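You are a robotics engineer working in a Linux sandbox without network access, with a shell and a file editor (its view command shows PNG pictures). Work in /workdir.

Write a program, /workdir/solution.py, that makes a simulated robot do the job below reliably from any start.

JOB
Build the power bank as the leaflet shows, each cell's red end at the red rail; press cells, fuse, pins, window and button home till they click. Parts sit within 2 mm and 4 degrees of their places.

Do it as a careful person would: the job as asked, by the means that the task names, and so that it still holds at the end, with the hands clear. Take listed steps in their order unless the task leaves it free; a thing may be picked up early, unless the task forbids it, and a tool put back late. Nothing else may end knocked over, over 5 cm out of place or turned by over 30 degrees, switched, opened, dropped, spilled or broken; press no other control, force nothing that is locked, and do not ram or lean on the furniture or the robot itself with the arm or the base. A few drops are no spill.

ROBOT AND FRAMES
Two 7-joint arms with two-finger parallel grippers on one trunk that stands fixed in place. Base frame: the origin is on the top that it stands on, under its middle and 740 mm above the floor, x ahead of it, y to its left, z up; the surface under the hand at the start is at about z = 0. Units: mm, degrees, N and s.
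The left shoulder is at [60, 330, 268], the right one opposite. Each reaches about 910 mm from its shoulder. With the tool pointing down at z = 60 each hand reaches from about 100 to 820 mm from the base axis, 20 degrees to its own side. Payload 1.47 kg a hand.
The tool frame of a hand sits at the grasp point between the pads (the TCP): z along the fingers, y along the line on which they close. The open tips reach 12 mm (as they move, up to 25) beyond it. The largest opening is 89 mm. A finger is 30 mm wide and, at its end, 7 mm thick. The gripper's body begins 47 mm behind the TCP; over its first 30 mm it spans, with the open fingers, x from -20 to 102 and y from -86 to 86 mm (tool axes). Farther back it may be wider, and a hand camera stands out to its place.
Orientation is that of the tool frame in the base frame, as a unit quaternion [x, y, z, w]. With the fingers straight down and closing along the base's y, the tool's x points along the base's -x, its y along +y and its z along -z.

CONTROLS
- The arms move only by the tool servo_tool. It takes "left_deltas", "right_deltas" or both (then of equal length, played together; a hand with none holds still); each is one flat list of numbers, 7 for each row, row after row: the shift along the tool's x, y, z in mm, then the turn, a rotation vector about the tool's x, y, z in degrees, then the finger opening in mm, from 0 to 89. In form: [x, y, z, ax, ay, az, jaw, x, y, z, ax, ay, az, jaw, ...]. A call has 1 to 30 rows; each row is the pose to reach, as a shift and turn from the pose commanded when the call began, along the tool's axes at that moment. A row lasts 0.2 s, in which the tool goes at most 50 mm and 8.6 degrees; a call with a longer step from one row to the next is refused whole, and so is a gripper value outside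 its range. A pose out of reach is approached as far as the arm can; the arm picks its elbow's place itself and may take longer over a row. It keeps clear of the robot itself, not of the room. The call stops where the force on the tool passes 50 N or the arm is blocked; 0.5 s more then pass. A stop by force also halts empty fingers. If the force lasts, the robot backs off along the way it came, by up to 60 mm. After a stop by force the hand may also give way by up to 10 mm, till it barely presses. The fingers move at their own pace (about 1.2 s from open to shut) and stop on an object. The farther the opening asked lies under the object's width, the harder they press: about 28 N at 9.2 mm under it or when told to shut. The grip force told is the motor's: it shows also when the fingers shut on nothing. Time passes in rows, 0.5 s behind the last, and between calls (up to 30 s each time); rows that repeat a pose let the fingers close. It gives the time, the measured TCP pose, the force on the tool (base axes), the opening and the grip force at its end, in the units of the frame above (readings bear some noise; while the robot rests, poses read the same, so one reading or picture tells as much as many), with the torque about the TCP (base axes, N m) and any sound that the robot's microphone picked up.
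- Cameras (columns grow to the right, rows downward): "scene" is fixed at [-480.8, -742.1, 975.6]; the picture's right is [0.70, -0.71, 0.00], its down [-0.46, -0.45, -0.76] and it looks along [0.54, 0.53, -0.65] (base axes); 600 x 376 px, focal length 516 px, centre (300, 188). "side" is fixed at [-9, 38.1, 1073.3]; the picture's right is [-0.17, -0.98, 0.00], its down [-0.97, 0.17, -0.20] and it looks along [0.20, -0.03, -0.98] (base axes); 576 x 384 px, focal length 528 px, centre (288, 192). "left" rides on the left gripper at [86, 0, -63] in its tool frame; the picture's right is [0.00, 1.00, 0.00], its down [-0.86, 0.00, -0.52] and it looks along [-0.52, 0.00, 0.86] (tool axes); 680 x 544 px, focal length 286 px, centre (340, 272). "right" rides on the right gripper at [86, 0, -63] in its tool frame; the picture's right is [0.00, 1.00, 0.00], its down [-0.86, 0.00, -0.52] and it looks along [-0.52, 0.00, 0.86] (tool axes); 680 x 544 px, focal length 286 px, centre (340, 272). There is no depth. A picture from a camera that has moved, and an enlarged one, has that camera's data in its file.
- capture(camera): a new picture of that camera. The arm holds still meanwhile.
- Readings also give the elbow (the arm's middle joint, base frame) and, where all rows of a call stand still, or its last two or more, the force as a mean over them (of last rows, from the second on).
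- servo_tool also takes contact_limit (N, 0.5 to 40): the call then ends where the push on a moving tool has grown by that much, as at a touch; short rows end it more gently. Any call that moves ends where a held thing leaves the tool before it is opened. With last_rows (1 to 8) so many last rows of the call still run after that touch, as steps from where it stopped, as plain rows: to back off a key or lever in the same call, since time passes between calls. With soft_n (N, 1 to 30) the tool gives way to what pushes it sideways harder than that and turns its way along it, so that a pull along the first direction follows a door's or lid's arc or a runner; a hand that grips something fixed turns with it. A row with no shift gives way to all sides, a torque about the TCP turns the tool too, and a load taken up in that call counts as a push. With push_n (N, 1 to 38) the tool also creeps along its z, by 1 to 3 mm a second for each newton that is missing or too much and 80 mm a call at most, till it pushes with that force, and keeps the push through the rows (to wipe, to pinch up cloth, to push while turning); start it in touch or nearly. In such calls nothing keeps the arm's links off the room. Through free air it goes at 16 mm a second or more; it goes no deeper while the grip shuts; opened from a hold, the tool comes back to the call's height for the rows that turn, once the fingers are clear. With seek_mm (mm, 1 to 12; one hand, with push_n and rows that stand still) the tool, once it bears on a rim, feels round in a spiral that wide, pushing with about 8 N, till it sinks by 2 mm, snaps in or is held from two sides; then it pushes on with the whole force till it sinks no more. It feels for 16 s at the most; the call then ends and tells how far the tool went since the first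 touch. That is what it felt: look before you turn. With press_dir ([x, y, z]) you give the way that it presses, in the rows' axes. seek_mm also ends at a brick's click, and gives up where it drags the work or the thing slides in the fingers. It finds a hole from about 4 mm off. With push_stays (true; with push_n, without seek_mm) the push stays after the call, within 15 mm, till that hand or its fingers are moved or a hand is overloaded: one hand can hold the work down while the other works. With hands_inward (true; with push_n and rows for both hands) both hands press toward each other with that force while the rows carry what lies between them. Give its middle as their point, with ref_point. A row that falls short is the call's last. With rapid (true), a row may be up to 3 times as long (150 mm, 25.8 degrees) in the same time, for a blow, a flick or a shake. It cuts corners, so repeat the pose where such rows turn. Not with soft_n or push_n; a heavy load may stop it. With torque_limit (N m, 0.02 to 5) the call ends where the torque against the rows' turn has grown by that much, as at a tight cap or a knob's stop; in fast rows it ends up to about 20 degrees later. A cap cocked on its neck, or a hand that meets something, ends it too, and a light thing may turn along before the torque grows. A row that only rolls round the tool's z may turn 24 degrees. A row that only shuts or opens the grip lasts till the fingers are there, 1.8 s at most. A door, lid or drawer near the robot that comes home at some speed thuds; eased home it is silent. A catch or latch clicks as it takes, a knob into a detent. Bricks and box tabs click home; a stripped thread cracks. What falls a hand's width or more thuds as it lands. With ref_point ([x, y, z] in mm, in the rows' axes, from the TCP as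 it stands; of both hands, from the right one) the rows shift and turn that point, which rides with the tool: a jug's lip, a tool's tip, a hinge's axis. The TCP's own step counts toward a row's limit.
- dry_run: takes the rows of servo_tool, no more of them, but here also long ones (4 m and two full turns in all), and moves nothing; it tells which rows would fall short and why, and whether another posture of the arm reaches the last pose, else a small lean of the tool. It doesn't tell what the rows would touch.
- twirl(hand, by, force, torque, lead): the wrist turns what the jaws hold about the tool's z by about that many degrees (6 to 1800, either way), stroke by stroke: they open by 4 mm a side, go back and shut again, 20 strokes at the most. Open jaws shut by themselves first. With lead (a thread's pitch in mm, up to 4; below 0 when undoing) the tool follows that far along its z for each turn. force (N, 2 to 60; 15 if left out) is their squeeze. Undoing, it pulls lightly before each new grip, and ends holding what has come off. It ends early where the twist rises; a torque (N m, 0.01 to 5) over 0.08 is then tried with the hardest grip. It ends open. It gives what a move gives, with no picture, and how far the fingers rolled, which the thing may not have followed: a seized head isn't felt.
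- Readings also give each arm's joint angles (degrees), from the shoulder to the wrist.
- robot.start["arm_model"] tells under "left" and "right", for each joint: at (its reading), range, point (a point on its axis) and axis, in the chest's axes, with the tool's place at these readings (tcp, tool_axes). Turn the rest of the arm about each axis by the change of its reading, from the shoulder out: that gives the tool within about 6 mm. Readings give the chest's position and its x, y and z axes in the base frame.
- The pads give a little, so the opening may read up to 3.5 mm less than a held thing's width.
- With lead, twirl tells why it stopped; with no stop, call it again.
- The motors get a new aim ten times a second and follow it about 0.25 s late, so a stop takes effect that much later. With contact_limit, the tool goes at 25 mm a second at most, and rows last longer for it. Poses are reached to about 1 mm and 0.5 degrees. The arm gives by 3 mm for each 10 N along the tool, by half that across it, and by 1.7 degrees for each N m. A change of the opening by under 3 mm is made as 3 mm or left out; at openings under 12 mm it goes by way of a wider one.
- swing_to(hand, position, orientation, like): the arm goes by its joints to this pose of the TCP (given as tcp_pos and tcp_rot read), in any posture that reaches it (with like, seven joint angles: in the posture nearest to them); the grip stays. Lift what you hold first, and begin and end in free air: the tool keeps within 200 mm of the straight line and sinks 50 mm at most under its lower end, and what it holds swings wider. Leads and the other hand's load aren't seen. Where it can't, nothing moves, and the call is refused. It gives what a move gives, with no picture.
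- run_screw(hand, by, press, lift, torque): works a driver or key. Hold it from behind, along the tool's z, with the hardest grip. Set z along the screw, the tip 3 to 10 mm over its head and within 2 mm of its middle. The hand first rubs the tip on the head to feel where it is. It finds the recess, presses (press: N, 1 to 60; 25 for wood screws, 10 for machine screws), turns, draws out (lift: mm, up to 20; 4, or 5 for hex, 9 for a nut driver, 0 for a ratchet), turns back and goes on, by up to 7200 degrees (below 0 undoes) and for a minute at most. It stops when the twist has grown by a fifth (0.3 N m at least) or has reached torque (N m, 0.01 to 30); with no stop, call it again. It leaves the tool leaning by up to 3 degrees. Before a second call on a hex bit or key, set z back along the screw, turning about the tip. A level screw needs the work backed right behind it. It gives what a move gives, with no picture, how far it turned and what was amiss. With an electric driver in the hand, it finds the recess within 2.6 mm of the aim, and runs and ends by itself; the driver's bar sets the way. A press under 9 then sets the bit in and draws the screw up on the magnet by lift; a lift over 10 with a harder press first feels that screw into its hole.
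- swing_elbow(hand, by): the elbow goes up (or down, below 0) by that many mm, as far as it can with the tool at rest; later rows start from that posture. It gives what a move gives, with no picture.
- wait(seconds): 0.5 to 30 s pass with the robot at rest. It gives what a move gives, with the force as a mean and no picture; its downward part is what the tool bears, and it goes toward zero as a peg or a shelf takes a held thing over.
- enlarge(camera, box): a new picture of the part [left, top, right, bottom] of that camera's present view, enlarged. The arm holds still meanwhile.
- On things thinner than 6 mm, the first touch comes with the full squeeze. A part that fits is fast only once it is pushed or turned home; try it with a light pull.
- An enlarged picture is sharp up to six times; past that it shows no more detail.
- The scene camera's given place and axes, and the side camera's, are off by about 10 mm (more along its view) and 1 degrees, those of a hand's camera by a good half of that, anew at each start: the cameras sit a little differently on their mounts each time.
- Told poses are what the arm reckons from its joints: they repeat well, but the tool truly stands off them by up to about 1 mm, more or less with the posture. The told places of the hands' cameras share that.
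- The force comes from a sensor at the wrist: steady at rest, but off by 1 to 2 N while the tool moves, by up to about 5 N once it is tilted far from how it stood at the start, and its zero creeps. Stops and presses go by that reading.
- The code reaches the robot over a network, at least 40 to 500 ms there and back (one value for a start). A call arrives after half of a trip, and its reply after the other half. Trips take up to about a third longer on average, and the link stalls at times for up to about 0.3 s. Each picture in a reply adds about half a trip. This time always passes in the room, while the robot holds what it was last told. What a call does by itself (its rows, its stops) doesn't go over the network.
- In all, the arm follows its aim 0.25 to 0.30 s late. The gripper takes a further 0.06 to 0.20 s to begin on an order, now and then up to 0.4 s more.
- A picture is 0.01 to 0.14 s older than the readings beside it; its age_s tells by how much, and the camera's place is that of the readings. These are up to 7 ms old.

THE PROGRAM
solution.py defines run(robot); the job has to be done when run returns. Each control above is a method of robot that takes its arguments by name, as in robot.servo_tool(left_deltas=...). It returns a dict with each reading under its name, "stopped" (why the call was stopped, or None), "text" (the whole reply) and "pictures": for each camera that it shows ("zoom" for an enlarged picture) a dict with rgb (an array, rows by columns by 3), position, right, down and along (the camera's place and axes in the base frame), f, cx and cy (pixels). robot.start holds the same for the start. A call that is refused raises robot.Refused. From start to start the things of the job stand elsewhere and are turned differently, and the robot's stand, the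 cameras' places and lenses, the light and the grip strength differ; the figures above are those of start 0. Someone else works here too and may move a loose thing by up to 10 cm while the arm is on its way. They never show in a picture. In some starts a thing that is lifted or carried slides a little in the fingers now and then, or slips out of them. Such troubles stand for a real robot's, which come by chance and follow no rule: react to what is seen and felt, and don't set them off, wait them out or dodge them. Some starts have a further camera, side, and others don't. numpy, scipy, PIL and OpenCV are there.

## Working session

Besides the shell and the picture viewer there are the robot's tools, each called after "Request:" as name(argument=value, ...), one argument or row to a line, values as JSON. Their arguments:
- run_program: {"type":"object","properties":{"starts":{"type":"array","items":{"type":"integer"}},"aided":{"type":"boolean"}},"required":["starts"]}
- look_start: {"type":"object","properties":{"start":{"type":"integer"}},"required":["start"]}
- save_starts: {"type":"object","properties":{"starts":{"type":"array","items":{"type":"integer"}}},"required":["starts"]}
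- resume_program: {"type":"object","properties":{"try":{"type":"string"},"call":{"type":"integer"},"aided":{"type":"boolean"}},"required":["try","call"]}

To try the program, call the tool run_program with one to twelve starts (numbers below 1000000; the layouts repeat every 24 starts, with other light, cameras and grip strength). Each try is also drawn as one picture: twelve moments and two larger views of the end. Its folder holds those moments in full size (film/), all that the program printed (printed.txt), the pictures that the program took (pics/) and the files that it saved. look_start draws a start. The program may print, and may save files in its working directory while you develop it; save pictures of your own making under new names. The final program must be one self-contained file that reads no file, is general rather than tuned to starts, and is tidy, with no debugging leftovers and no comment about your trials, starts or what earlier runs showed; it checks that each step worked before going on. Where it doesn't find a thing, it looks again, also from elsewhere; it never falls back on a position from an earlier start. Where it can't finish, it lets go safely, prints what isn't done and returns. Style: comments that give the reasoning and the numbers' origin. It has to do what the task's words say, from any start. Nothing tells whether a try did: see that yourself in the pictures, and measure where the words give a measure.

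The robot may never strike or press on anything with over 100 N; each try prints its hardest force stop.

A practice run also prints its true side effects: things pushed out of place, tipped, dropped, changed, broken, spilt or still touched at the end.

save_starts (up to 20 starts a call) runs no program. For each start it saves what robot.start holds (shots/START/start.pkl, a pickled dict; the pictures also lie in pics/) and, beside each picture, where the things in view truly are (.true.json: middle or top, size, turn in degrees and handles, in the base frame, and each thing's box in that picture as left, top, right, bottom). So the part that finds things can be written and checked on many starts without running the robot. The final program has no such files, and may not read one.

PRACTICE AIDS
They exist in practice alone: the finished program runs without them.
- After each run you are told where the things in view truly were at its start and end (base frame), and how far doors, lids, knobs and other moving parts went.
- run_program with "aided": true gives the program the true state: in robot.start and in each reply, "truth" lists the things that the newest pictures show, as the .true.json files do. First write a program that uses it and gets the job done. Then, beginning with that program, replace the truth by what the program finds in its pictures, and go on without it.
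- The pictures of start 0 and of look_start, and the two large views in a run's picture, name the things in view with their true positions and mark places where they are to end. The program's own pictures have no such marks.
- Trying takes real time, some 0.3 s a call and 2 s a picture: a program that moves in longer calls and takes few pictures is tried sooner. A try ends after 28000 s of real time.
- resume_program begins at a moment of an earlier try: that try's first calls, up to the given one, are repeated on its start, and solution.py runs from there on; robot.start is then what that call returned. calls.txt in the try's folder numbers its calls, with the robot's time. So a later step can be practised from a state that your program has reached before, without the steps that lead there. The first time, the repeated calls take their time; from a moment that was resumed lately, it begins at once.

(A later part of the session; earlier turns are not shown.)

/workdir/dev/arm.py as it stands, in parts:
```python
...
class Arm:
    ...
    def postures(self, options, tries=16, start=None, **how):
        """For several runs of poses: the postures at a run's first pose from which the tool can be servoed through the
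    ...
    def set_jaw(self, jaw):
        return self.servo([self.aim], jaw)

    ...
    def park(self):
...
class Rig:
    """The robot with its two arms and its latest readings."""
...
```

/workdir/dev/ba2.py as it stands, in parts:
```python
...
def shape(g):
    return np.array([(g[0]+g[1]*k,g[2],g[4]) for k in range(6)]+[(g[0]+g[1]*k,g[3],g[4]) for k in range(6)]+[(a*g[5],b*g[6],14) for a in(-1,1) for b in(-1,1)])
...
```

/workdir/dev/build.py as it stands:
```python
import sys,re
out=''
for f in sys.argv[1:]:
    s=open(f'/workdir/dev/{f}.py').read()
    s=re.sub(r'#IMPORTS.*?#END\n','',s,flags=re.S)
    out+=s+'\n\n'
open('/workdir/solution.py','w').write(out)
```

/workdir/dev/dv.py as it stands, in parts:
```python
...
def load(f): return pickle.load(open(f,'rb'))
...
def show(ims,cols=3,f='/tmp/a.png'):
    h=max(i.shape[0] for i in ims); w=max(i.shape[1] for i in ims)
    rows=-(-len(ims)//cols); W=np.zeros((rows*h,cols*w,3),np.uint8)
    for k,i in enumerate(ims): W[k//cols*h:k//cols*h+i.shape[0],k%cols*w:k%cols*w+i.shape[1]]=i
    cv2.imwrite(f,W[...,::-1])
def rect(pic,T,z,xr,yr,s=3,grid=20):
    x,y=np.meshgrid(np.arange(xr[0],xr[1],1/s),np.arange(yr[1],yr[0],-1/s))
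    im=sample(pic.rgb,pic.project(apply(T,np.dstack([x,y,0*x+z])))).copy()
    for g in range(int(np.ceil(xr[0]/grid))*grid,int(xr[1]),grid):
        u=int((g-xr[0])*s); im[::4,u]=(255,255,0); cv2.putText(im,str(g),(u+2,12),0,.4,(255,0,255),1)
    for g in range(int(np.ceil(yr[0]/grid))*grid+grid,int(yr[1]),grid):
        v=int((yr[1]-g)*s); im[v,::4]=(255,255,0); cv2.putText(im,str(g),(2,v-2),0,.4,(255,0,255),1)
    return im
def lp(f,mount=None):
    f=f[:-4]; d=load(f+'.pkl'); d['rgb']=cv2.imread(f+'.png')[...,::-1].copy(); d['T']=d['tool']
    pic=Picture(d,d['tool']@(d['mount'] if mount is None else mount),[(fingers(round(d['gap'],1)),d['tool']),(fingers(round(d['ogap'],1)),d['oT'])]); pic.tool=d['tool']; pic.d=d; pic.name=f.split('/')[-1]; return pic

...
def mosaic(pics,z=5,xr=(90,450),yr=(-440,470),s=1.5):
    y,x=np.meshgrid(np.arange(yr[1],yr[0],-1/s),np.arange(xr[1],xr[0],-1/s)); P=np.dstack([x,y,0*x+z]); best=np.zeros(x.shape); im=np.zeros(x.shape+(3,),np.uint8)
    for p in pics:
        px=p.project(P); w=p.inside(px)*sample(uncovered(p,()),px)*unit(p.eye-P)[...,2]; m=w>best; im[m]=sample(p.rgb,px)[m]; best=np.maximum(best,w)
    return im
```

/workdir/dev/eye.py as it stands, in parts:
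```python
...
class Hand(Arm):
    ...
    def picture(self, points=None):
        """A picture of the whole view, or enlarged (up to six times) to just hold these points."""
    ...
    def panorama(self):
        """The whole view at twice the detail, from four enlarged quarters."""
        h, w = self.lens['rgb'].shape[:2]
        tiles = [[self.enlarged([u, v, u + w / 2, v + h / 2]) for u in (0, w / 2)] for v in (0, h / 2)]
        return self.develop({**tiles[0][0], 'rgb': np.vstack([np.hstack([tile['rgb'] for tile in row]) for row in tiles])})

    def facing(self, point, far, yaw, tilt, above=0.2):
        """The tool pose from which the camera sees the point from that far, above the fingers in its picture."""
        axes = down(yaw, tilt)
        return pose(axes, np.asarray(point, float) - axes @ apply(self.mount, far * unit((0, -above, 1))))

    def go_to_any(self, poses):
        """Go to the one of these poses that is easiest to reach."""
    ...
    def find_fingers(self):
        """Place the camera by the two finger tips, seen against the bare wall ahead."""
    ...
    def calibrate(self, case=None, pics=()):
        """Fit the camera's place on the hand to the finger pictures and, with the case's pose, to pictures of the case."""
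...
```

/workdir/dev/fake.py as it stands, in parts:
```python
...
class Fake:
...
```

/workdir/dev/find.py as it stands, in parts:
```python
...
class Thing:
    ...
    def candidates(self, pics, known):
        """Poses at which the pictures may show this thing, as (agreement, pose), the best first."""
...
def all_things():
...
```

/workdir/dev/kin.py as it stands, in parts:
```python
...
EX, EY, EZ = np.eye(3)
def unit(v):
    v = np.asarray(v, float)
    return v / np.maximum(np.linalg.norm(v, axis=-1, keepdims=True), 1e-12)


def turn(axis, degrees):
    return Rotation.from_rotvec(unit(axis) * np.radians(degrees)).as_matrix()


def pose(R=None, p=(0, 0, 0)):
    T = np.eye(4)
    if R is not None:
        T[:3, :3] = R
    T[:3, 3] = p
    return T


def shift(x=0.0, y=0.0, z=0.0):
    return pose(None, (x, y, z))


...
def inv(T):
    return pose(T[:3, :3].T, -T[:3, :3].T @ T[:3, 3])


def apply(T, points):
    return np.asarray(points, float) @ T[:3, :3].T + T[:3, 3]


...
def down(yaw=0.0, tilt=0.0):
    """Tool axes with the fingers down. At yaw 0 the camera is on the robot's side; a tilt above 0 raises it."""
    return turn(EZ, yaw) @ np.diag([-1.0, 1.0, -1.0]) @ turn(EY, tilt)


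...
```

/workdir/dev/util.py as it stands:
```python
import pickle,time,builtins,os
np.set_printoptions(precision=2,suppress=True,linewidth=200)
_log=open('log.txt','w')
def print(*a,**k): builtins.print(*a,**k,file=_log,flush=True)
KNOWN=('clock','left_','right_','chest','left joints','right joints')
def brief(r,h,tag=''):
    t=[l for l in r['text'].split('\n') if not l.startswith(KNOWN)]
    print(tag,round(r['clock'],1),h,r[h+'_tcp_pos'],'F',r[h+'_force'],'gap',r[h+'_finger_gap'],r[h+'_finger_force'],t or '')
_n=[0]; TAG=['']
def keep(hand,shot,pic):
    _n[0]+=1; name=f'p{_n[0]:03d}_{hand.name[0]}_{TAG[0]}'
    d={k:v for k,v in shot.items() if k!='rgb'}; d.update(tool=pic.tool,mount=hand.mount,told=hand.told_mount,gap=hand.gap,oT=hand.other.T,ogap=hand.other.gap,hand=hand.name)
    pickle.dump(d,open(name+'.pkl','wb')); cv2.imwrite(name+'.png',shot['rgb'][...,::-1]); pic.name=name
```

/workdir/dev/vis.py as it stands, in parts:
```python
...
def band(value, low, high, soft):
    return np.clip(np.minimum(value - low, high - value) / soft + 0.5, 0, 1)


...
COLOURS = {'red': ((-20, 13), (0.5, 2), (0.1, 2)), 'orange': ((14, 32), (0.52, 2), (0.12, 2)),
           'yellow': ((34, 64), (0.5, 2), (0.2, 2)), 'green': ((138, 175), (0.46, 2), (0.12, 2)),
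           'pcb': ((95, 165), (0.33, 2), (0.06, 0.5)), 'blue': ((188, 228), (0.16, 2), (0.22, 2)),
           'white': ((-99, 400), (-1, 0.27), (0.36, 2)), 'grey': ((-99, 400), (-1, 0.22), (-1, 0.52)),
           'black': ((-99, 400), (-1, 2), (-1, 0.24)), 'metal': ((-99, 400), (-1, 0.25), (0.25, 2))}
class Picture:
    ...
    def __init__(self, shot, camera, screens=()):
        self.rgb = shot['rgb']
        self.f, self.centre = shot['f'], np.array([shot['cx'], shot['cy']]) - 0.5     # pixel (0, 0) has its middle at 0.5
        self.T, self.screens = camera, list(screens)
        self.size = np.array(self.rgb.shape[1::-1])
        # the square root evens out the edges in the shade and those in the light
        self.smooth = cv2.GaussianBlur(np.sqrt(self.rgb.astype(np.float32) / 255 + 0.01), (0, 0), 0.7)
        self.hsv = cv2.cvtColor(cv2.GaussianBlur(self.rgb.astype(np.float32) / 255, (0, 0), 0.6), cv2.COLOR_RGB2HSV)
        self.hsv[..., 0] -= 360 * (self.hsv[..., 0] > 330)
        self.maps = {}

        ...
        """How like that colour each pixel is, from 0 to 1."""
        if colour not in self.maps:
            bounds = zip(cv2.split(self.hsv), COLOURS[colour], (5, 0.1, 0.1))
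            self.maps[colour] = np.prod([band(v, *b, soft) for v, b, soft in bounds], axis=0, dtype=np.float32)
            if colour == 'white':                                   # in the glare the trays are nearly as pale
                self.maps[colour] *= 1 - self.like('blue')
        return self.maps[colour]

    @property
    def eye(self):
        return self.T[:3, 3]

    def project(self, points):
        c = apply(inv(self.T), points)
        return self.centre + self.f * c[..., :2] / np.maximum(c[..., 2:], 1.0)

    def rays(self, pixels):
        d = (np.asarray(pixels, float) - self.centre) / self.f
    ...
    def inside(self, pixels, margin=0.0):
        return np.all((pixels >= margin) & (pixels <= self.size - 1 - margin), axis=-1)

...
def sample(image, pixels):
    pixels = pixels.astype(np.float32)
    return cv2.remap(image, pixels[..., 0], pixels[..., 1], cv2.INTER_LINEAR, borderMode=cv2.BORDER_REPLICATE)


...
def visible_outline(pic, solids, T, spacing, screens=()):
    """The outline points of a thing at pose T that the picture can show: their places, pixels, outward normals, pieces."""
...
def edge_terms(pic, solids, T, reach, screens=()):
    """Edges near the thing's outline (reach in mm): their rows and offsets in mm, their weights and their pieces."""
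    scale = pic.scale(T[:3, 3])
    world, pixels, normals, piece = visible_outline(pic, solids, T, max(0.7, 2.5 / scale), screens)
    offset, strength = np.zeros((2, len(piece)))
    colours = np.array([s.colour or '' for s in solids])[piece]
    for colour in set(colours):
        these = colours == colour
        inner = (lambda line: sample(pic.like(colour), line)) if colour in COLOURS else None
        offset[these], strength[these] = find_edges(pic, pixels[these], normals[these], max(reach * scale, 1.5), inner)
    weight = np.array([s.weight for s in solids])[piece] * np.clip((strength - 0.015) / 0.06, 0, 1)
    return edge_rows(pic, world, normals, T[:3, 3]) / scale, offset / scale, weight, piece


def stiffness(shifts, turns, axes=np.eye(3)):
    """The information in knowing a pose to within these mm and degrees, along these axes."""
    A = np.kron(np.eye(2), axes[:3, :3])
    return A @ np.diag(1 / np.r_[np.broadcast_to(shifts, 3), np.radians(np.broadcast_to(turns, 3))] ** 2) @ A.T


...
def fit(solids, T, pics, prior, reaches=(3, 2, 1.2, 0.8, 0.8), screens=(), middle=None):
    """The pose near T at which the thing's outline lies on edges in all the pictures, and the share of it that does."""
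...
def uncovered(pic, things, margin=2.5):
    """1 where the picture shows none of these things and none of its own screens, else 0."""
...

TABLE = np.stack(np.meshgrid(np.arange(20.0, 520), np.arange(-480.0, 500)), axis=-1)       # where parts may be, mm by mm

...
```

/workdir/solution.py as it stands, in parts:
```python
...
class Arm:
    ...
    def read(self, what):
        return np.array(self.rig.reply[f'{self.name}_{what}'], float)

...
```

```bash
cd /workdir/dev; cat > x2.py <<'E'
def run(robot):
    rig=Rig(robot,Hand); L,R=rig.arms
    things=all_things(); case=things[0]
    TAG[0]='f'
    for h in (R,L): h.find_fingers(); h.set_jaw(89)
    TAG[0]='over'
    R.go_to_any([R.facing((220,-90,0),300,y,t,0.1) for y in range(-180,180,30) for t in (15,25)])
    case.T=case.candidates([R.panorama()],[])[0][1]; sur=[]
    for h in (R,L):
        TAG[0]='case'; pics=[]
        for y in (0,90,180,270):
            try: h.go_to_any([h.facing(case.T[:3,3],190,y+d,t) for d in(-30,0,30) for t in (-10,0,10)])
            except NoWay: print('noway',y); continue
            pics.append(h.picture(apply(case.T,[(x,yy,10) for x in(-112,112) for yy in(-49,49)])))
        case.T=h.calibrate(case.T,pics); print(case.T[:3,3],rig.reply['clock'])
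        TAG[0]='sur'
        for P in ([(260,-300,0)] if h is R else [(240,-20,0),(260,170,0),(250,340,0)]):
            h.go_to_any([h.facing(P,270,y,t,0.1) for y in range(-180,180,30) for t in (15,25)]); sur.append(h.panorama())
    for name in ('parts tray','lid tray','lid','cell','pin','button','torch','fuse','board','window'):
        group=[t for t in things if t.name==name]; got=[]
        for s,T in group[0].candidates(sur,[(t.solids,t.T) for t in things if t.T is not None]):
            if len(got)<len(group) and all(np.linalg.norm(apply(T,group[0].middle)-t.place)>12 for t in got):
                t=group[len(got)]; t.T=T; got.append(t); print(name,s,t.place)
    pickle.dump([(t.name,t.T) for t in things],open('found.pkl','wb'))
    for name in ('pin','button','torch','fuse','board','window','cell'):
        ts=[t for t in things if t.name==name and t.T is not None]
        if not ts: continue
        t=min(ts,key=lambda t:np.linalg.norm(t.place-(300,100,0))); TAG[0]=name; print(name,t.T.tolist())
        for y,tilt in ((0,0),(90,-15),(180,0),(270,-15),(45,20)):
            try: L.go_to_any([L.facing(t.place,165 if tilt>=0 else 190,y+d,tilt,0.1) for d in(-20,0,20)])
            except NoWay: print('noway',y); continue
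            L.picture(t.place+(t.radius+5)*np.vstack([np.eye(3),-np.eye(3)]))
    print(rig.reply['clock'])
E
cd ..; python3 dev/build.py kin vis arm shapes eye find util x2
```

```text
(no output)
```

Request:
run_program(
  starts=[0,6,13,14,15,16],
)

```text
start 0: the simulator could not run this start; take another

start 6: the simulator could not run this start; take another

start 13: the simulator could not run this start; take another

start 14: the simulator could not run this start; take another

start 15: the simulator could not run this start; take another

start 16: the simulator could not run this start; take another
```

```bash
cd /workdir; ls runs | tail -8; python3 -c "
import ast;ast.parse(open('solution.py').read());print('ok')"; df -h /workdir /tmp | cat; free -m; ps aux | grep -c python
```

```text
016_start8
016_start9
017_start0
017_start13
017_start14
017_start15
017_start16
017_start6
ok
Filesystem      Size  Used Avail Use% Mounted on
/dev/vda        252G  3.3G   78G   4% /
/dev/vda        252G  3.3G   78G   4% /
               total        used        free      shared  buff/cache   available
Mem:            3984         370        3365          13         469        3614
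Swap:              0           0           0
2
```

Request:
run_program(
  starts=[13],
)

```text
start 13: the program ran to its end; ended at 274 s after 134 calls; force stops 0; side effects: none; picture: runs/018_start13/film.png
truly, at the start (base frame, mm): power bank case middle [213.0, -70.0, 13.0], turned -90.0 degrees; socket board middle [312.0, 279.0, 12.0], turned 71.0 degrees; torch module middle [182.0, 375.0, 8.0], turned 78.0 degrees; cell pad middle [229.0, -308.0, 14.0], turned -88.0 degrees; cell pad middle [184.0, -310.0, 14.0], turned -88.0 degrees; power bank lid middle [311.0, -305.0, 18.0], turned -88.0 degrees; flat fuse middle [214.0, 160.0, 7.0], turned 160.0 degrees; round cell middle [385.0, 359.0, 9.0], turned -14.0 degrees; round cell middle [313.0, 239.0, 14.0], turned 90.0 degrees; round cell middle [313.0, 203.0, 14.0], turned -90.0 degrees; round cell middle [313.0, 167.0, 14.0], turned -90.0 degrees; round cell middle [313.0, 131.0, 14.0], turned 90.0 degrees; round cell middle [313.0, 95.0, 14.0], turned -90.0 degrees; corner pin middle [130.0, 257.0, 7.0], turned -148.0 degrees; corner pin middle [285.0, 341.0, 7.0], turned -63.0 degrees; corner pin middle [224.0, 313.0, 10.0], turned 57.0 degrees
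truly, at the end (base frame, mm): power bank case middle [213.0, -70.0, 13.0], turned -90.0 degrees; socket board middle [312.0, 279.0, 12.0], turned 71.0 degrees; torch module middle [182.0, 375.0, 8.0], turned 78.0 degrees; cell pad middle [229.0, -308.0, 14.0], turned -88.0 degrees; cell pad middle [184.0, -310.0, 14.0], turned -88.0 degrees; power bank lid middle [311.0, -305.0, 18.0], turned -88.0 degrees; flat fuse middle [214.0, 160.0, 7.0], turned 160.0 degrees; round cell middle [385.0, 359.0, 9.0], turned -14.0 degrees; round cell middle [313.0, 239.0, 14.0], turned 90.0 degrees; round cell middle [313.0, 203.0, 14.0], turned -90.0 degrees; round cell middle [313.0, 167.0, 14.0], turned -90.0 degrees; round cell middle [313.0, 131.0, 14.0], turned 90.0 degrees; round cell middle [313.0, 95.0, 14.0], turned -90.0 degrees; corner pin middle [130.0, 257.0, 7.0], turned -148.0 degrees; corner pin middle [285.0, 341.0, 7.0], turned -63.0 degrees; corner pin middle [224.0, 313.0, 10.0], turned 57.0 degrees
```

```bash
cd /workdir; ls -ld --time-style=full-iso runs/016_start0 runs/016_start12 runs/017* runs/018* dev/x2.py dev/find.py dev/tf.py | awk '{print $7,$9}'; ls -la runs/017_start0 | head; cat runs/018_start13/log.txt | cut -c1-150; ls --time-style=full-iso -l runs/018_start13/p00[12]* runs/018_start13/p05* | awk '{print $7,$9}' | head -5
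```

```text
01:24:12.744872174 dev/find.py
01:19:39.328044881 dev/tf.py
01:28:43.878738974 dev/x2.py
01:16:23.118617291 runs/016_start0
01:16:47.582078061 runs/016_start12
05:16:13.730684001 runs/017_start0
05:16:33.082684818 runs/017_start13
05:16:15.174684062 runs/017_start14
05:16:34.898684894 runs/017_start15
01:29:42.962110765 runs/017_start16
05:16:26.142684525 runs/017_start6
05:20:17.866694299 runs/018_start13
total 15720
drwxr-xr-x  4 agent agent    4096 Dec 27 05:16 .
drwxr-xr-x 40 agent agent    4096 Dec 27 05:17 ..
drwxr-xr-x  2 agent agent    4096 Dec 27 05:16 .link
-rw-r--r--  1 agent agent    3321 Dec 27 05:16 found.pkl
-rw-r--r--  1 agent agent    1479 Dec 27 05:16 log.txt
-rw-r--r--  1 agent agent     985 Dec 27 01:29 p001_r_f.pkl
-rw-r--r--  1 agent agent  458376 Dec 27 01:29 p001_r_f.png
-rw-r--r--  1 agent agent    1143 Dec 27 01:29 p002_r_f.pkl
-rw-r--r--  1 agent agent  421932 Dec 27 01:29 p002_r_f.png
right mount [-1.35 -0.27 -5.7 ] [ 0.61 -0.32 -0.57] slack [0. 0. 0.]
left mount [ 2.21 -2.5   4.9 ] [0.57 0.13 0.41] slack [0. 0. 0.]
right mount [-1.04 -0.21 -5.17] [ 0.31 -0.35 -0.56] slack [0.19 0.06 0.13]
[212.96 -70.04  -0.08] 67.2
left mount [ 2.59 -2.31  5.56] [0.15 0.04 0.43] slack [0.08 0.07 0.11]
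[212.92 -70.08   0.06] 95.5
parts tray 0.38551298403420264 [257.43 184.69   8.23]
lid tray 0.594751200536166 [ 258.62 -307.56    4.35]
lid 0.7372869556545213 [ 311.13 -305.59   17.22]
cell 0.7452717538903418 [313.89 130.7   14.3 ]
cell 0.7181392680537673 [312.26  94.81  13.6 ]
cell 0.7071114427880013 [312.47 202.7   13.17]
cell 0.7046401425127604 [312.53 166.43  13.06]
cell 0.694891678532292 [313.5  239.05  12.04]
cell 0.43755191412949285 [389.13 359.88  -0.02]
pin 0.8966715631841802 [284.73 341.86   6.19]
pin 0.8773974466192371 [223.66 313.22   9.01]
pin 0.8737718302358701 [129.01 257.24   5.25]
pin 0.7965417570875886 [262.25 160.71  10.21]
button 0.7736633162324628 [162.16  80.19  11.58]
torch 0.7479925623087034 [179.71 375.56   4.36]
fuse 0.666094588024633 [213.79 159.89   6.11]
board 0.66089725378324 [311.9  279.03  12.09]
window 0.4795998648773481 [300.77 -13.15   3.29]
pin [[-0.03588846938651175, -0.9623914081033412, -0.26928571327488143, 262.6575554014052], [0.006179479840587883, -0.2696678539029589, 0.9629335712292
button [[0.33186121288254244, -0.10651189048599118, 0.9372957657907288, 159.35220589873762], [-0.11133593474569867, 0.982238038570504, 0.1510388864480
torch [[0.2123481892072699, -0.9279508064054636, 0.3062932376528137, 177.47211502163378], [0.9766421148706683, 0.19100007622529877, -0.098433481818324
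noway 0
noway 90
noway 180
noway 270
noway 45
fuse [[-0.9357186788559236, -0.010887725208863911, 0.35257908542609373, 212.76836536634482], [0.35159415092875584, 0.05196177210269841, 0.934709327691
board [[0.33197052795775317, -0.9430469356451152, -0.021402003126082918, 312.0573832250487], [0.943265432979525, 0.33171357201314594, 0.01471152909212
window [[-0.2560003977111233, -0.9666742857717991, -0.002149790531459537, 300.7689083630319], [0.9654547672696442, -0.2555643912198629, -0.05083241383
cell [[-0.0005104892796537999, -0.003292904284409087, 0.9999944480756229, 312.26330053074366], [-0.147204059333382, 0.9891010264445047, 0.003181886579
273.5
05:17:35.278687441 runs/018_start13/p001_r_f.pkl
05:17:35.290687441 runs/018_start13/p001_r_f.png
05:17:35.934934969 runs/018_start13/p002_r_f.pkl
05:17:35.942687469 runs/018_start13/p002_r_f.png
05:20:07.657578869 runs/018_start13/p050_l_cell.pkl
```

```bash
cd /workdir; for d in runs/017*; do echo $d; ls --time-style=full-iso -ltr $d/p0*.png | awk '{print substr($7,1,8),$9}' | sed 's/runs.*\///' | awk 'NR==1||/sur/||/pin/{printf "%s ",$0} END{print "... " $0}'; done; ls --time-style=full-iso -l runs/018_start13/p0{21,22,23,24}*.png | awk '{print substr($7,1,8),$9}'; uptime; ls -la runs/017_start0/.link | head -5
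```

```text
runs/017_start0
01:29:09 p001_r_f.png 01:29:32 p014_r_sur.png 01:29:42 p019_l_sur.png 01:29:45 p020_l_sur.png 01:29:48 p021_l_sur.png ... 01:29:48 p021_l_sur.png
runs/017_start13
01:29:05 p001_r_f.png 01:29:33 p014_r_sur.png 01:29:45 p019_l_sur.png 01:29:49 p020_l_sur.png 01:29:52 p021_l_sur.png ... 01:29:52 p021_l_sur.png
runs/017_start14
01:29:04 p001_r_f.png 01:29:28 p014_r_sur.png 01:29:37 p019_l_sur.png 01:29:40 p020_l_sur.png 01:29:43 p021_l_sur.png ... 01:29:43 p021_l_sur.png
runs/017_start15
01:29:10 p001_r_f.png 01:29:35 p014_r_sur.png 01:29:46 p019_l_sur.png 01:29:49 p020_l_sur.png 01:29:52 p021_l_sur.png ... 01:29:52 p021_l_sur.png
runs/017_start16
01:29:04 p001_r_f.png 01:29:28 p014_r_sur.png 01:29:37 p019_l_sur.png 01:29:40 p020_l_sur.png 01:29:43 p021_l_sur.png ... 01:29:43 p021_l_sur.png
runs/017_start6
01:29:05 p001_r_f.png 01:29:31 p014_r_sur.png 01:29:41 p019_l_sur.png 01:29:44 p020_l_sur.png 01:29:47 p021_l_sur.png ... 01:29:47 p021_l_sur.png
05:18:25 runs/018_start13/p021_l_sur.png
05:19:04 runs/018_start13/p022_l_pin.png
05:19:06 runs/018_start13/p023_l_pin.png
05:19:09 runs/018_start13/p024_l_pin.png
 05:20:36 up  5:17,  0 users,  load average: 0.40, 6.92, 10.79
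total 540
drwxr-xr-x 2 agent agent 4096 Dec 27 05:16 .
drwxr-xr-x 4 agent agent 4096 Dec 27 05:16 ..
-rw-r--r-- 1 agent agent 3051 Jan  1  1970 answer0
-rw-r--r-- 1 agent agent 1519 Jan  1  1970 answer1
```

```bash
cd /workdir/dev; python3 - <<'E'
s=open('vis.py').read()
a=s.index("        # the square root evens out"); b=s.index("    @property\n    def eye")
s=s[:a]+'''        # the square root evens out the edges in the shade and those in the light; whole numbers save memory
        self.smooth = cv2.GaussianBlur((np.sqrt(np.arange(256) / 255 + 0.01) * 65000).astype(np.uint16)[self.rgb], (0, 0), 0.7)
        self.maps = {}

    def like(self, colour):
        """How like that colour each pixel is, from 0 to 255."""
        if colour not in self.maps:
            planes = cv2.split(cv2.cvtColor(cv2.GaussianBlur(self.rgb, (0, 0), 0.6), cv2.COLOR_RGB2HSV_FULL))
            level = np.arange(256) / 256
            scales = ((level * 360 + 30) % 360 - 30, level, level)
            like = np.full(self.rgb.shape[:2], 255, np.uint8) if colour != 'white' else 255 - self.like('blue')    # trays in the glare
            for plane, scale, bounds, soft in zip(planes, scales, COLOURS[colour], (5, 0.1, 0.1)):
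                like = cv2.multiply(like, cv2.LUT(plane, (255 * band(scale, *bounds, soft)).astype(np.uint8)), scale=1 / 255)
            self.maps[colour] = like
        return self.maps[colour]

'''+s[b:]
s=s.replace('''    pixels = pixels.astype(np.float32)
    return cv2.remap(image, pixels[..., 0], pixels[..., 1], cv2.INTER_LINEAR, borderMode=cv2.BORDER_REPLICATE)
''','''    """The image's values at these pixels, from 0 to 1."""
    values = cv2.remap(image, pixels.astype(np.float32), None, cv2.INTER_LINEAR, borderMode=cv2.BORDER_REPLICATE)
    return values * np.float32(1 / np.iinfo(image.dtype).max)
''')
a=s.index("TABLE = np.stack")
s=s[:a]+'''TABLE_X, TABLE_Y = np.arange(20, 520, dtype=np.float32), np.arange(-480, 500, dtype=np.float32)    # where parts may be


def from_above(pic, image, z):
    """The image as a map of the table at height z, a pixel for each mm; 0 where it shows nothing."""
    lens = np.array([[pic.f, 0, pic.centre[0]], [0, pic.f, pic.centre[1]], [0, 0, 1]])
    H = lens @ pic.T[:3, :3].T @ np.column_stack([EX, EY, (TABLE_X[0], TABLE_Y[0], z) - pic.eye])
    ahead = H[2, 0] * (TABLE_X - TABLE_X[0]) + H[2, 1] * (TABLE_Y - TABLE_Y[0])[:, None] + H[2, 2] > 0
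    return ahead * cv2.warpPerspective(image, H, (len(TABLE_X), len(TABLE_Y)), flags=cv2.INTER_LINEAR | cv2.WARP_INVERSE_MAP)


def patches(pics, colour, z, known=(), thin=1):
    """The patches of a colour that the known things don't explain, as if they lay at height z: each one's middle,
    length and direction in degrees. What is thinner than thin mm is left out. The pictures are taken together, as the
    fingers hide a part of each, and then one by one, as glare bleaches colours in some."""
    votes, found = [], []
    for pic in pics:
        x, y, height = pic.eye.astype(np.float32)
        steep = 1 / (1 + ((TABLE_X - x) ** 2 + (TABLE_Y[:, None] - y) ** 2) / height ** 2) ** 3
        like = from_above(pic, pic.like(colour) * uncovered(pic, known), z)
        votes.append(steep * from_above(pic, uncovered(pic, ()), z) * (like - np.float32(115)))
    for vote in (sum(votes), *votes):
        mask = cv2.morphologyEx((vote > 0).astype(np.uint8), cv2.MORPH_OPEN, cv2.getStructuringElement(cv2.MORPH_ELLIPSE, (thin, thin)))
        for contour in cv2.findContours(mask, cv2.RETR_LIST, cv2.CHAIN_APPROX_SIMPLE)[0]:
            if cv2.contourArea(contour, True) < 0:                  # an outer border, not that of a hole
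                (x, y), size, angle = cv2.minAreaRect(contour)
                found.append((np.array([TABLE_X[0] + x, TABLE_Y[0] + y, z], float), max(size) + 1, angle + 90 * (size[1] > size[0])))
    return found
'''
s=s.replace("""            these = colours == colour
            at = pic.project(world[these, None] + shifts)
            side = normals[these, None] * max(blur * pic.scale(T[:3, 3]), 1.3)
""","""            these = colours == colour
            c = (apply(inv(pic.T), world[these])[:, None] + shifts @ pic.T[:3, :3]).astype(np.float32)
            at = c[..., :2] * (np.float32(pic.f) / c[..., 2:]) + pic.centre.astype(np.float32)
            side = (normals[these, None] * max(blur * pic.scale(T[:3, 3]), 1.3)).astype(np.float32)
""")
open('vis.py','w').write(s)
s=open('dv.py').read()
s=s.replace("im=sample(pic.rgb,pic.project(apply(T,np.dstack([x,y,0*x+z])))).copy()","im=(255*sample(pic.rgb,pic.project(apply(T,np.dstack([x,y,0*x+z]))))).astype(np.uint8)")
s=s.replace("w=p.inside(px)*sample(uncovered(p,()),px)*unit(p.eye-P)[...,2]; m=w>best; im[m]=sample(p.rgb,px)[m]","w=p.inside(px)*sample(uncovered(p,()),px)*unit(p.eye-P)[...,2]; m=w>best; im[m]=255*sample(p.rgb,px)[m]")
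s+='''
def crop(p,P,r=22,n=150,things=()):
    u=p.project(np.array(P,float)); h=r*p.scale(P); g=np.linspace(-h,h,n); px=np.dstack(np.meshgrid(u[0]+g,u[1]+g)); im=(255*sample(p.rgb,px)).astype(np.uint8)
    for so,T in things:
        for v in (visible_outline(p,so,T,0.8)[1]-u+h)*(n-1)/(2*h):
            if 0<=v[0]<n-1 and 0<=v[1]<n-1: im[int(round(v[1])),int(round(v[0]))]=(255,0,255)
    return im
'''
open('dv.py','w').write(s)
s=open('util.py').read()
s+='''    if resource.getrusage(0).ru_maxrss>480000: print('MEMORY',resource.getrusage(0).ru_maxrss); os._exit(3)
import resource,signal
signal.alarm(2400); cv2.setNumThreads(1)
'''
open('util.py','w').write(s)
E
export OMP_NUM_THREADS=1 OPENBLAS_NUM_THREADS=1; time timeout 300 python3 /tmp/m.py | tail -3; cat > /tmp/v.py <<'E'
import sys; sys.path.insert(0,'/workdir/dev')
from dv import *
from find import *
F=load('/workdir/runs/018_start13/found.pkl'); S={t.name:t for t in all_things()}; ims=[]
for name in ('pin','button','fuse','board','window','cell'):
    t=S[name]; T=min([T for n,T in F if n==name],key=lambda T:np.linalg.norm(apply(T,t.middle)-(300,100,0)))
    pics=[lp(f) for f in sorted(glob.glob(f'/workdir/runs/018_start13/p*{name}.png'))]
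    T,sh=fit(t.solids,T,pics,stiffness(5,20),(4,3,2,1.5,1,.8,.8)); print(name,len(pics),sh,apply(T,t.middle),Rotation.from_matrix(T[:3,:3]).as_euler('ZYX',degrees=True))
    ims+=[crop(p,apply(T,t.middle),t.radius+2,330,[(t.solids,T)]) for p in (pics+pics)[:5]]
show(ims,5)
E
python3 /tmp/v.py
```

```text
window 216 ['222124', '2']
board 220 ['225520', '2']
torch 233 ['238920', '2']
pin 5 0.7533203961893002 [262.31 160.4   10.03] [-159.52   73.27   95.04]
button 5 0.5168697783165664 [162.95  80.77  11.74] [-27.22  57.31 -34.05]
fuse 5 0.9111317888573606 [214.   160.23   6.61] [159.63   0.2   90.37]
board 5 0.6730248998422386 [311.92 278.98  12.6 ] [71.15  0.17 -0.37]
window 5 0.8017837890371828 [300.34 -12.53   4.52] [104.54   0.02  -0.15]
cell 5 0.7450517408279999 [312.73  95.08  13.31] [-90.75  78.66 -90.71]
real	0m30.457s
user	0m30.264s
sys	0m0.271s
```

View /tmp/a.png

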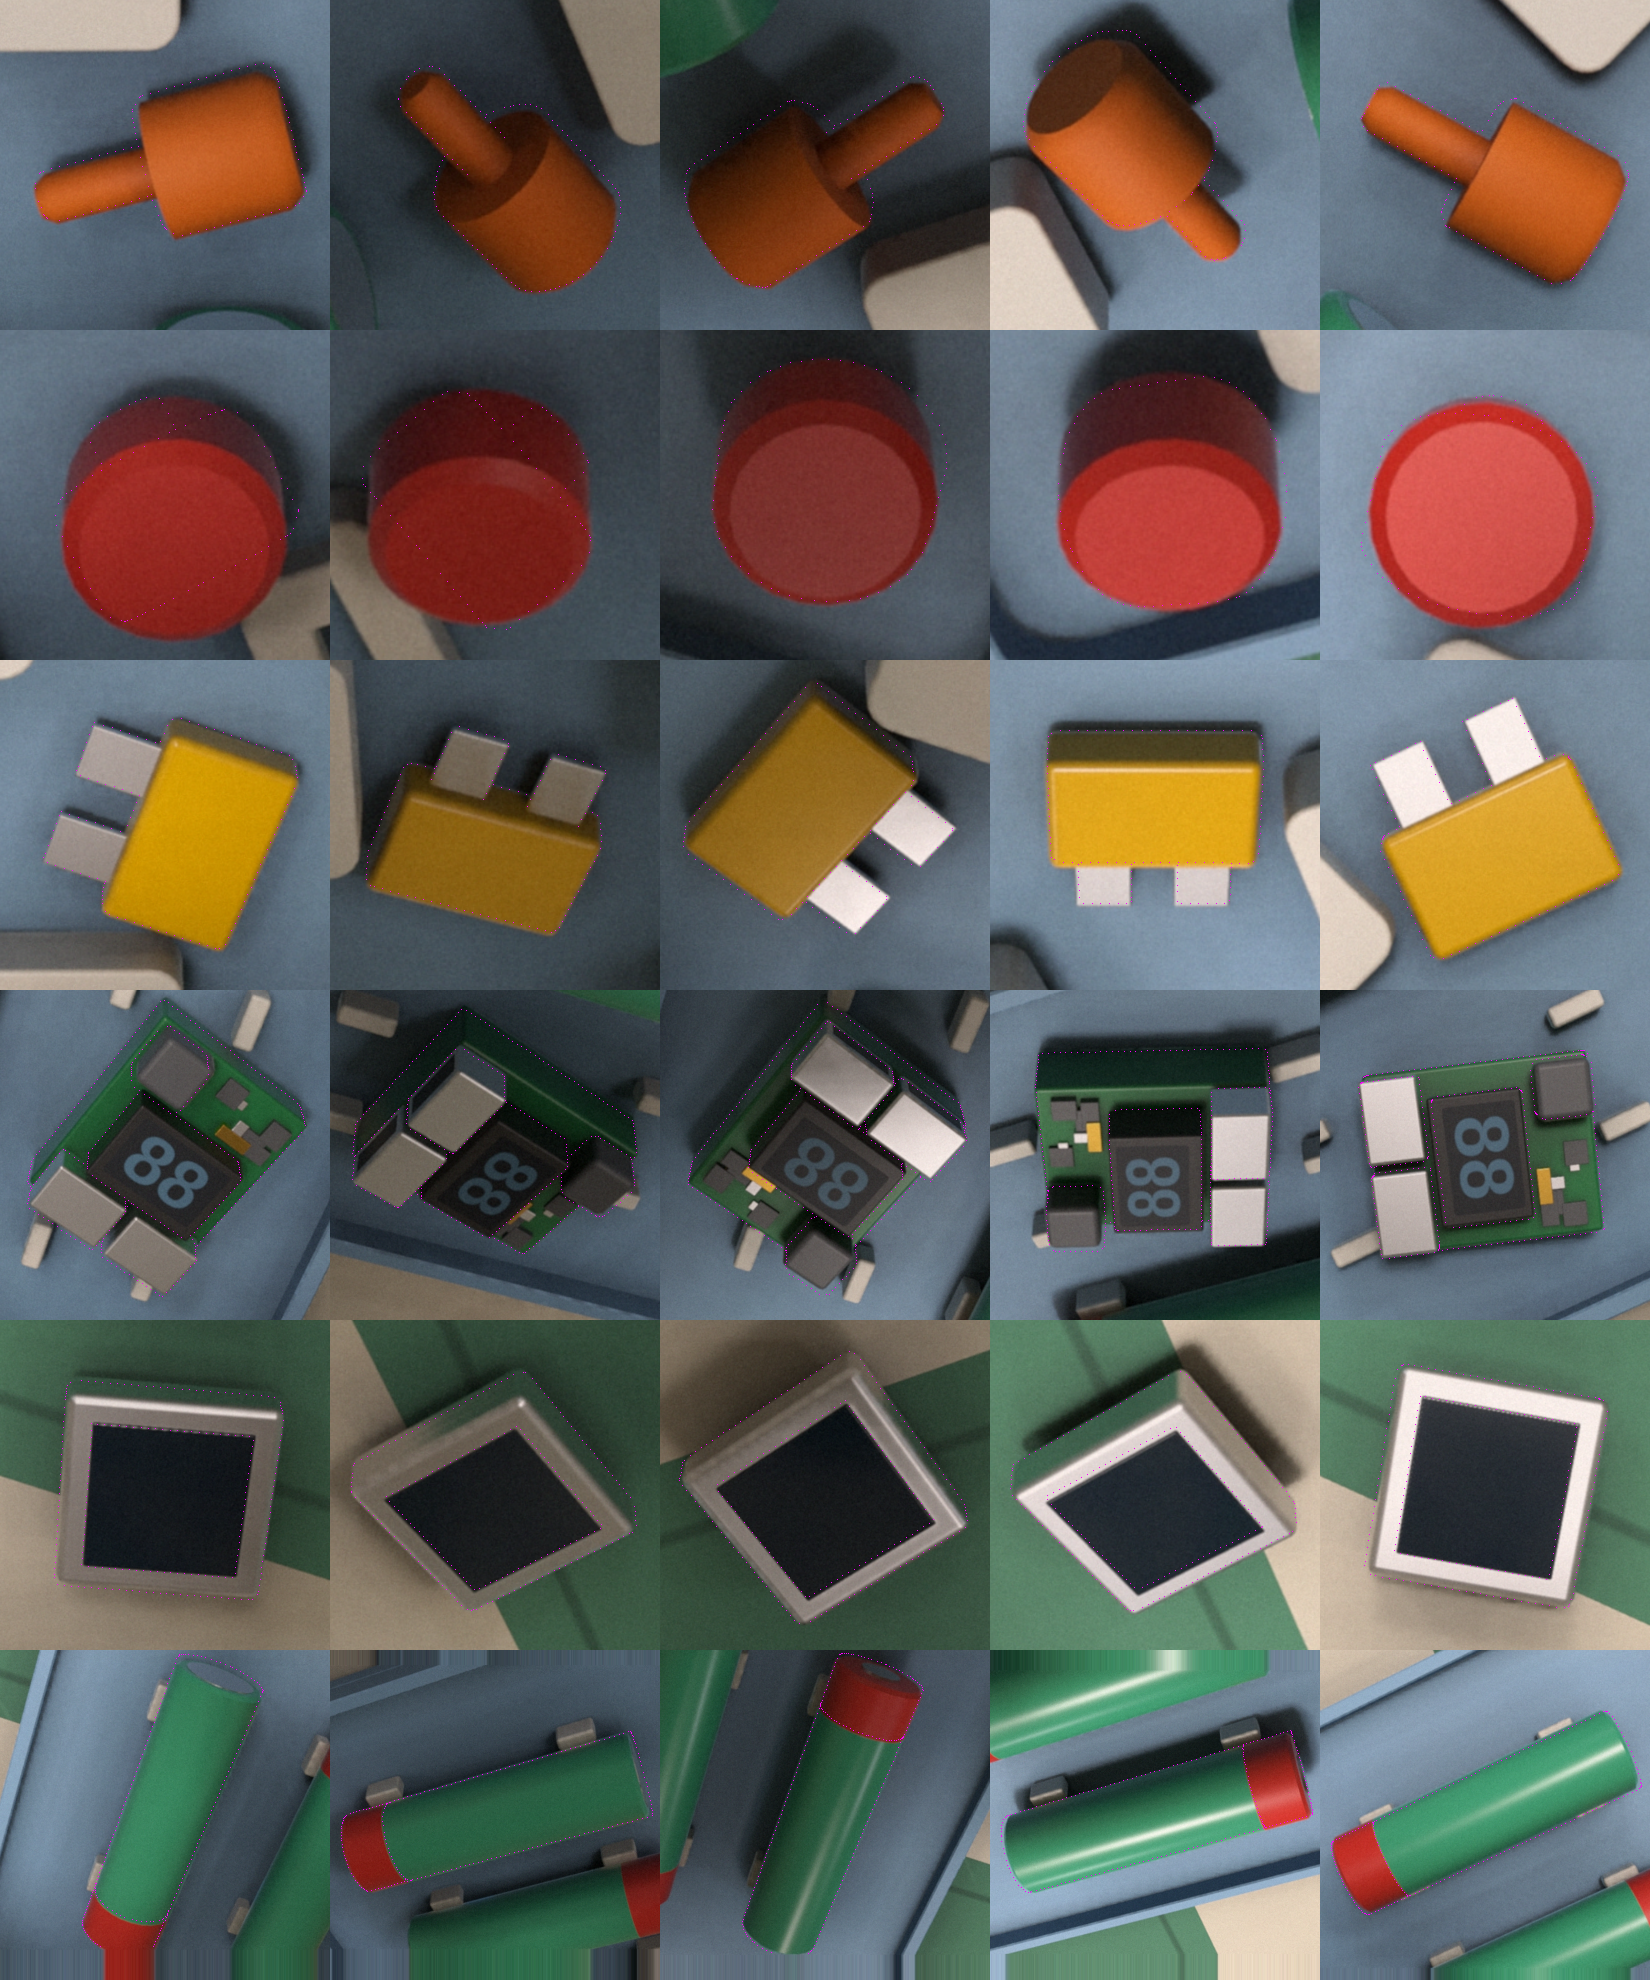

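```bash
cd /workdir/dev; sed -i "s/t=min(ts,key=lambda t:np.linalg.norm(t.place-(300,100,0)))/t=min(ts,key=lambda t:np.linalg.norm(t.place-(300,150,0)))/" x2.py; cd ..; python3 dev/build.py kin vis arm shapes eye find util x2; cd dev; cat > /tmp/r.py <<'E'
import sys; sys.path.insert(0,'/workdir/dev')
from fake import *
F=Fake(1); rig=Rig(F); L,R=rig.arms; R.park(); L.park(); L.jaw=R.jaw=30
def frac(a,x,y,lean,**how):
    r=unit((x-60,y-330,0)); 
    runs=[]
    for yaw in range(0,360,30):
        T=pose(turn(np.cross(EZ,r),lean)@down(yaw),(x,y,24)); runs.append([T@shift(z=-60),T])
    c,run,Q=a.postures(runs,tries=10,**how); return len(set(run))
for a,lean,how in ((L,0,{}),(L,15,{}),(L,30,{}),(R,0,{}),(R,15,{})):
    print(a.name,lean,how)
    for x in (260,220,190,160,135):
        print(x,' '.join(f'{frac(a,x,y,lean,**how):2d}' for y in (100,160,220,260,300,340,380,420)))
E
export OMP_NUM_THREADS=1 OPENBLAS_NUM_THREADS=1; time python3 /tmp/r.py
```

```text
left 0 {}
260 12 12 12  0  0  0  0  0
220 12 11  0  0  0  0  0  0
190 12  0  0  0  0  0  0  0
160 10  0  0  0  0  0  0  0
135  0  0  0  0  0  0  0  0
left 15 {}
260 12 12 12 12 12 12  9  0
220 12 12 12 12 11 11  9  0
190 12 12 11  0  0  0  0  0
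160 11 12  0  0  0  0  0  0
135 10 11  0  0  0  0  0  0
left 30 {}
260 12 12 12 12 12 12  9  0
220 12 12 12 12 12 12  9  0
190 12 12 12 12 12 12  0  0
160 11 12 12 11  9 10  0  0
135  9 12 12 10  1  0  0  0
right 0 {}
260 12 12 12 12 12  0  0  0
220 12 12 12 12 11 11  0  0
190 12 12  0  0  1  0  5  0
160 11  0  0  0  0  0  0  0
135 10  0  0  0  0  0  0  0
right 15 {}
260 12 12 12 12  0  0  0  0
220 12 12 12 12 12 11  0  0
190 12 12 12 11 10 10  0  0
160 11 12 12 10  8  7  0  0
135 10 12  0  0  0  0  0  0
real	0m7.868s
user	0m7.781s
sys	0m0.080s
```

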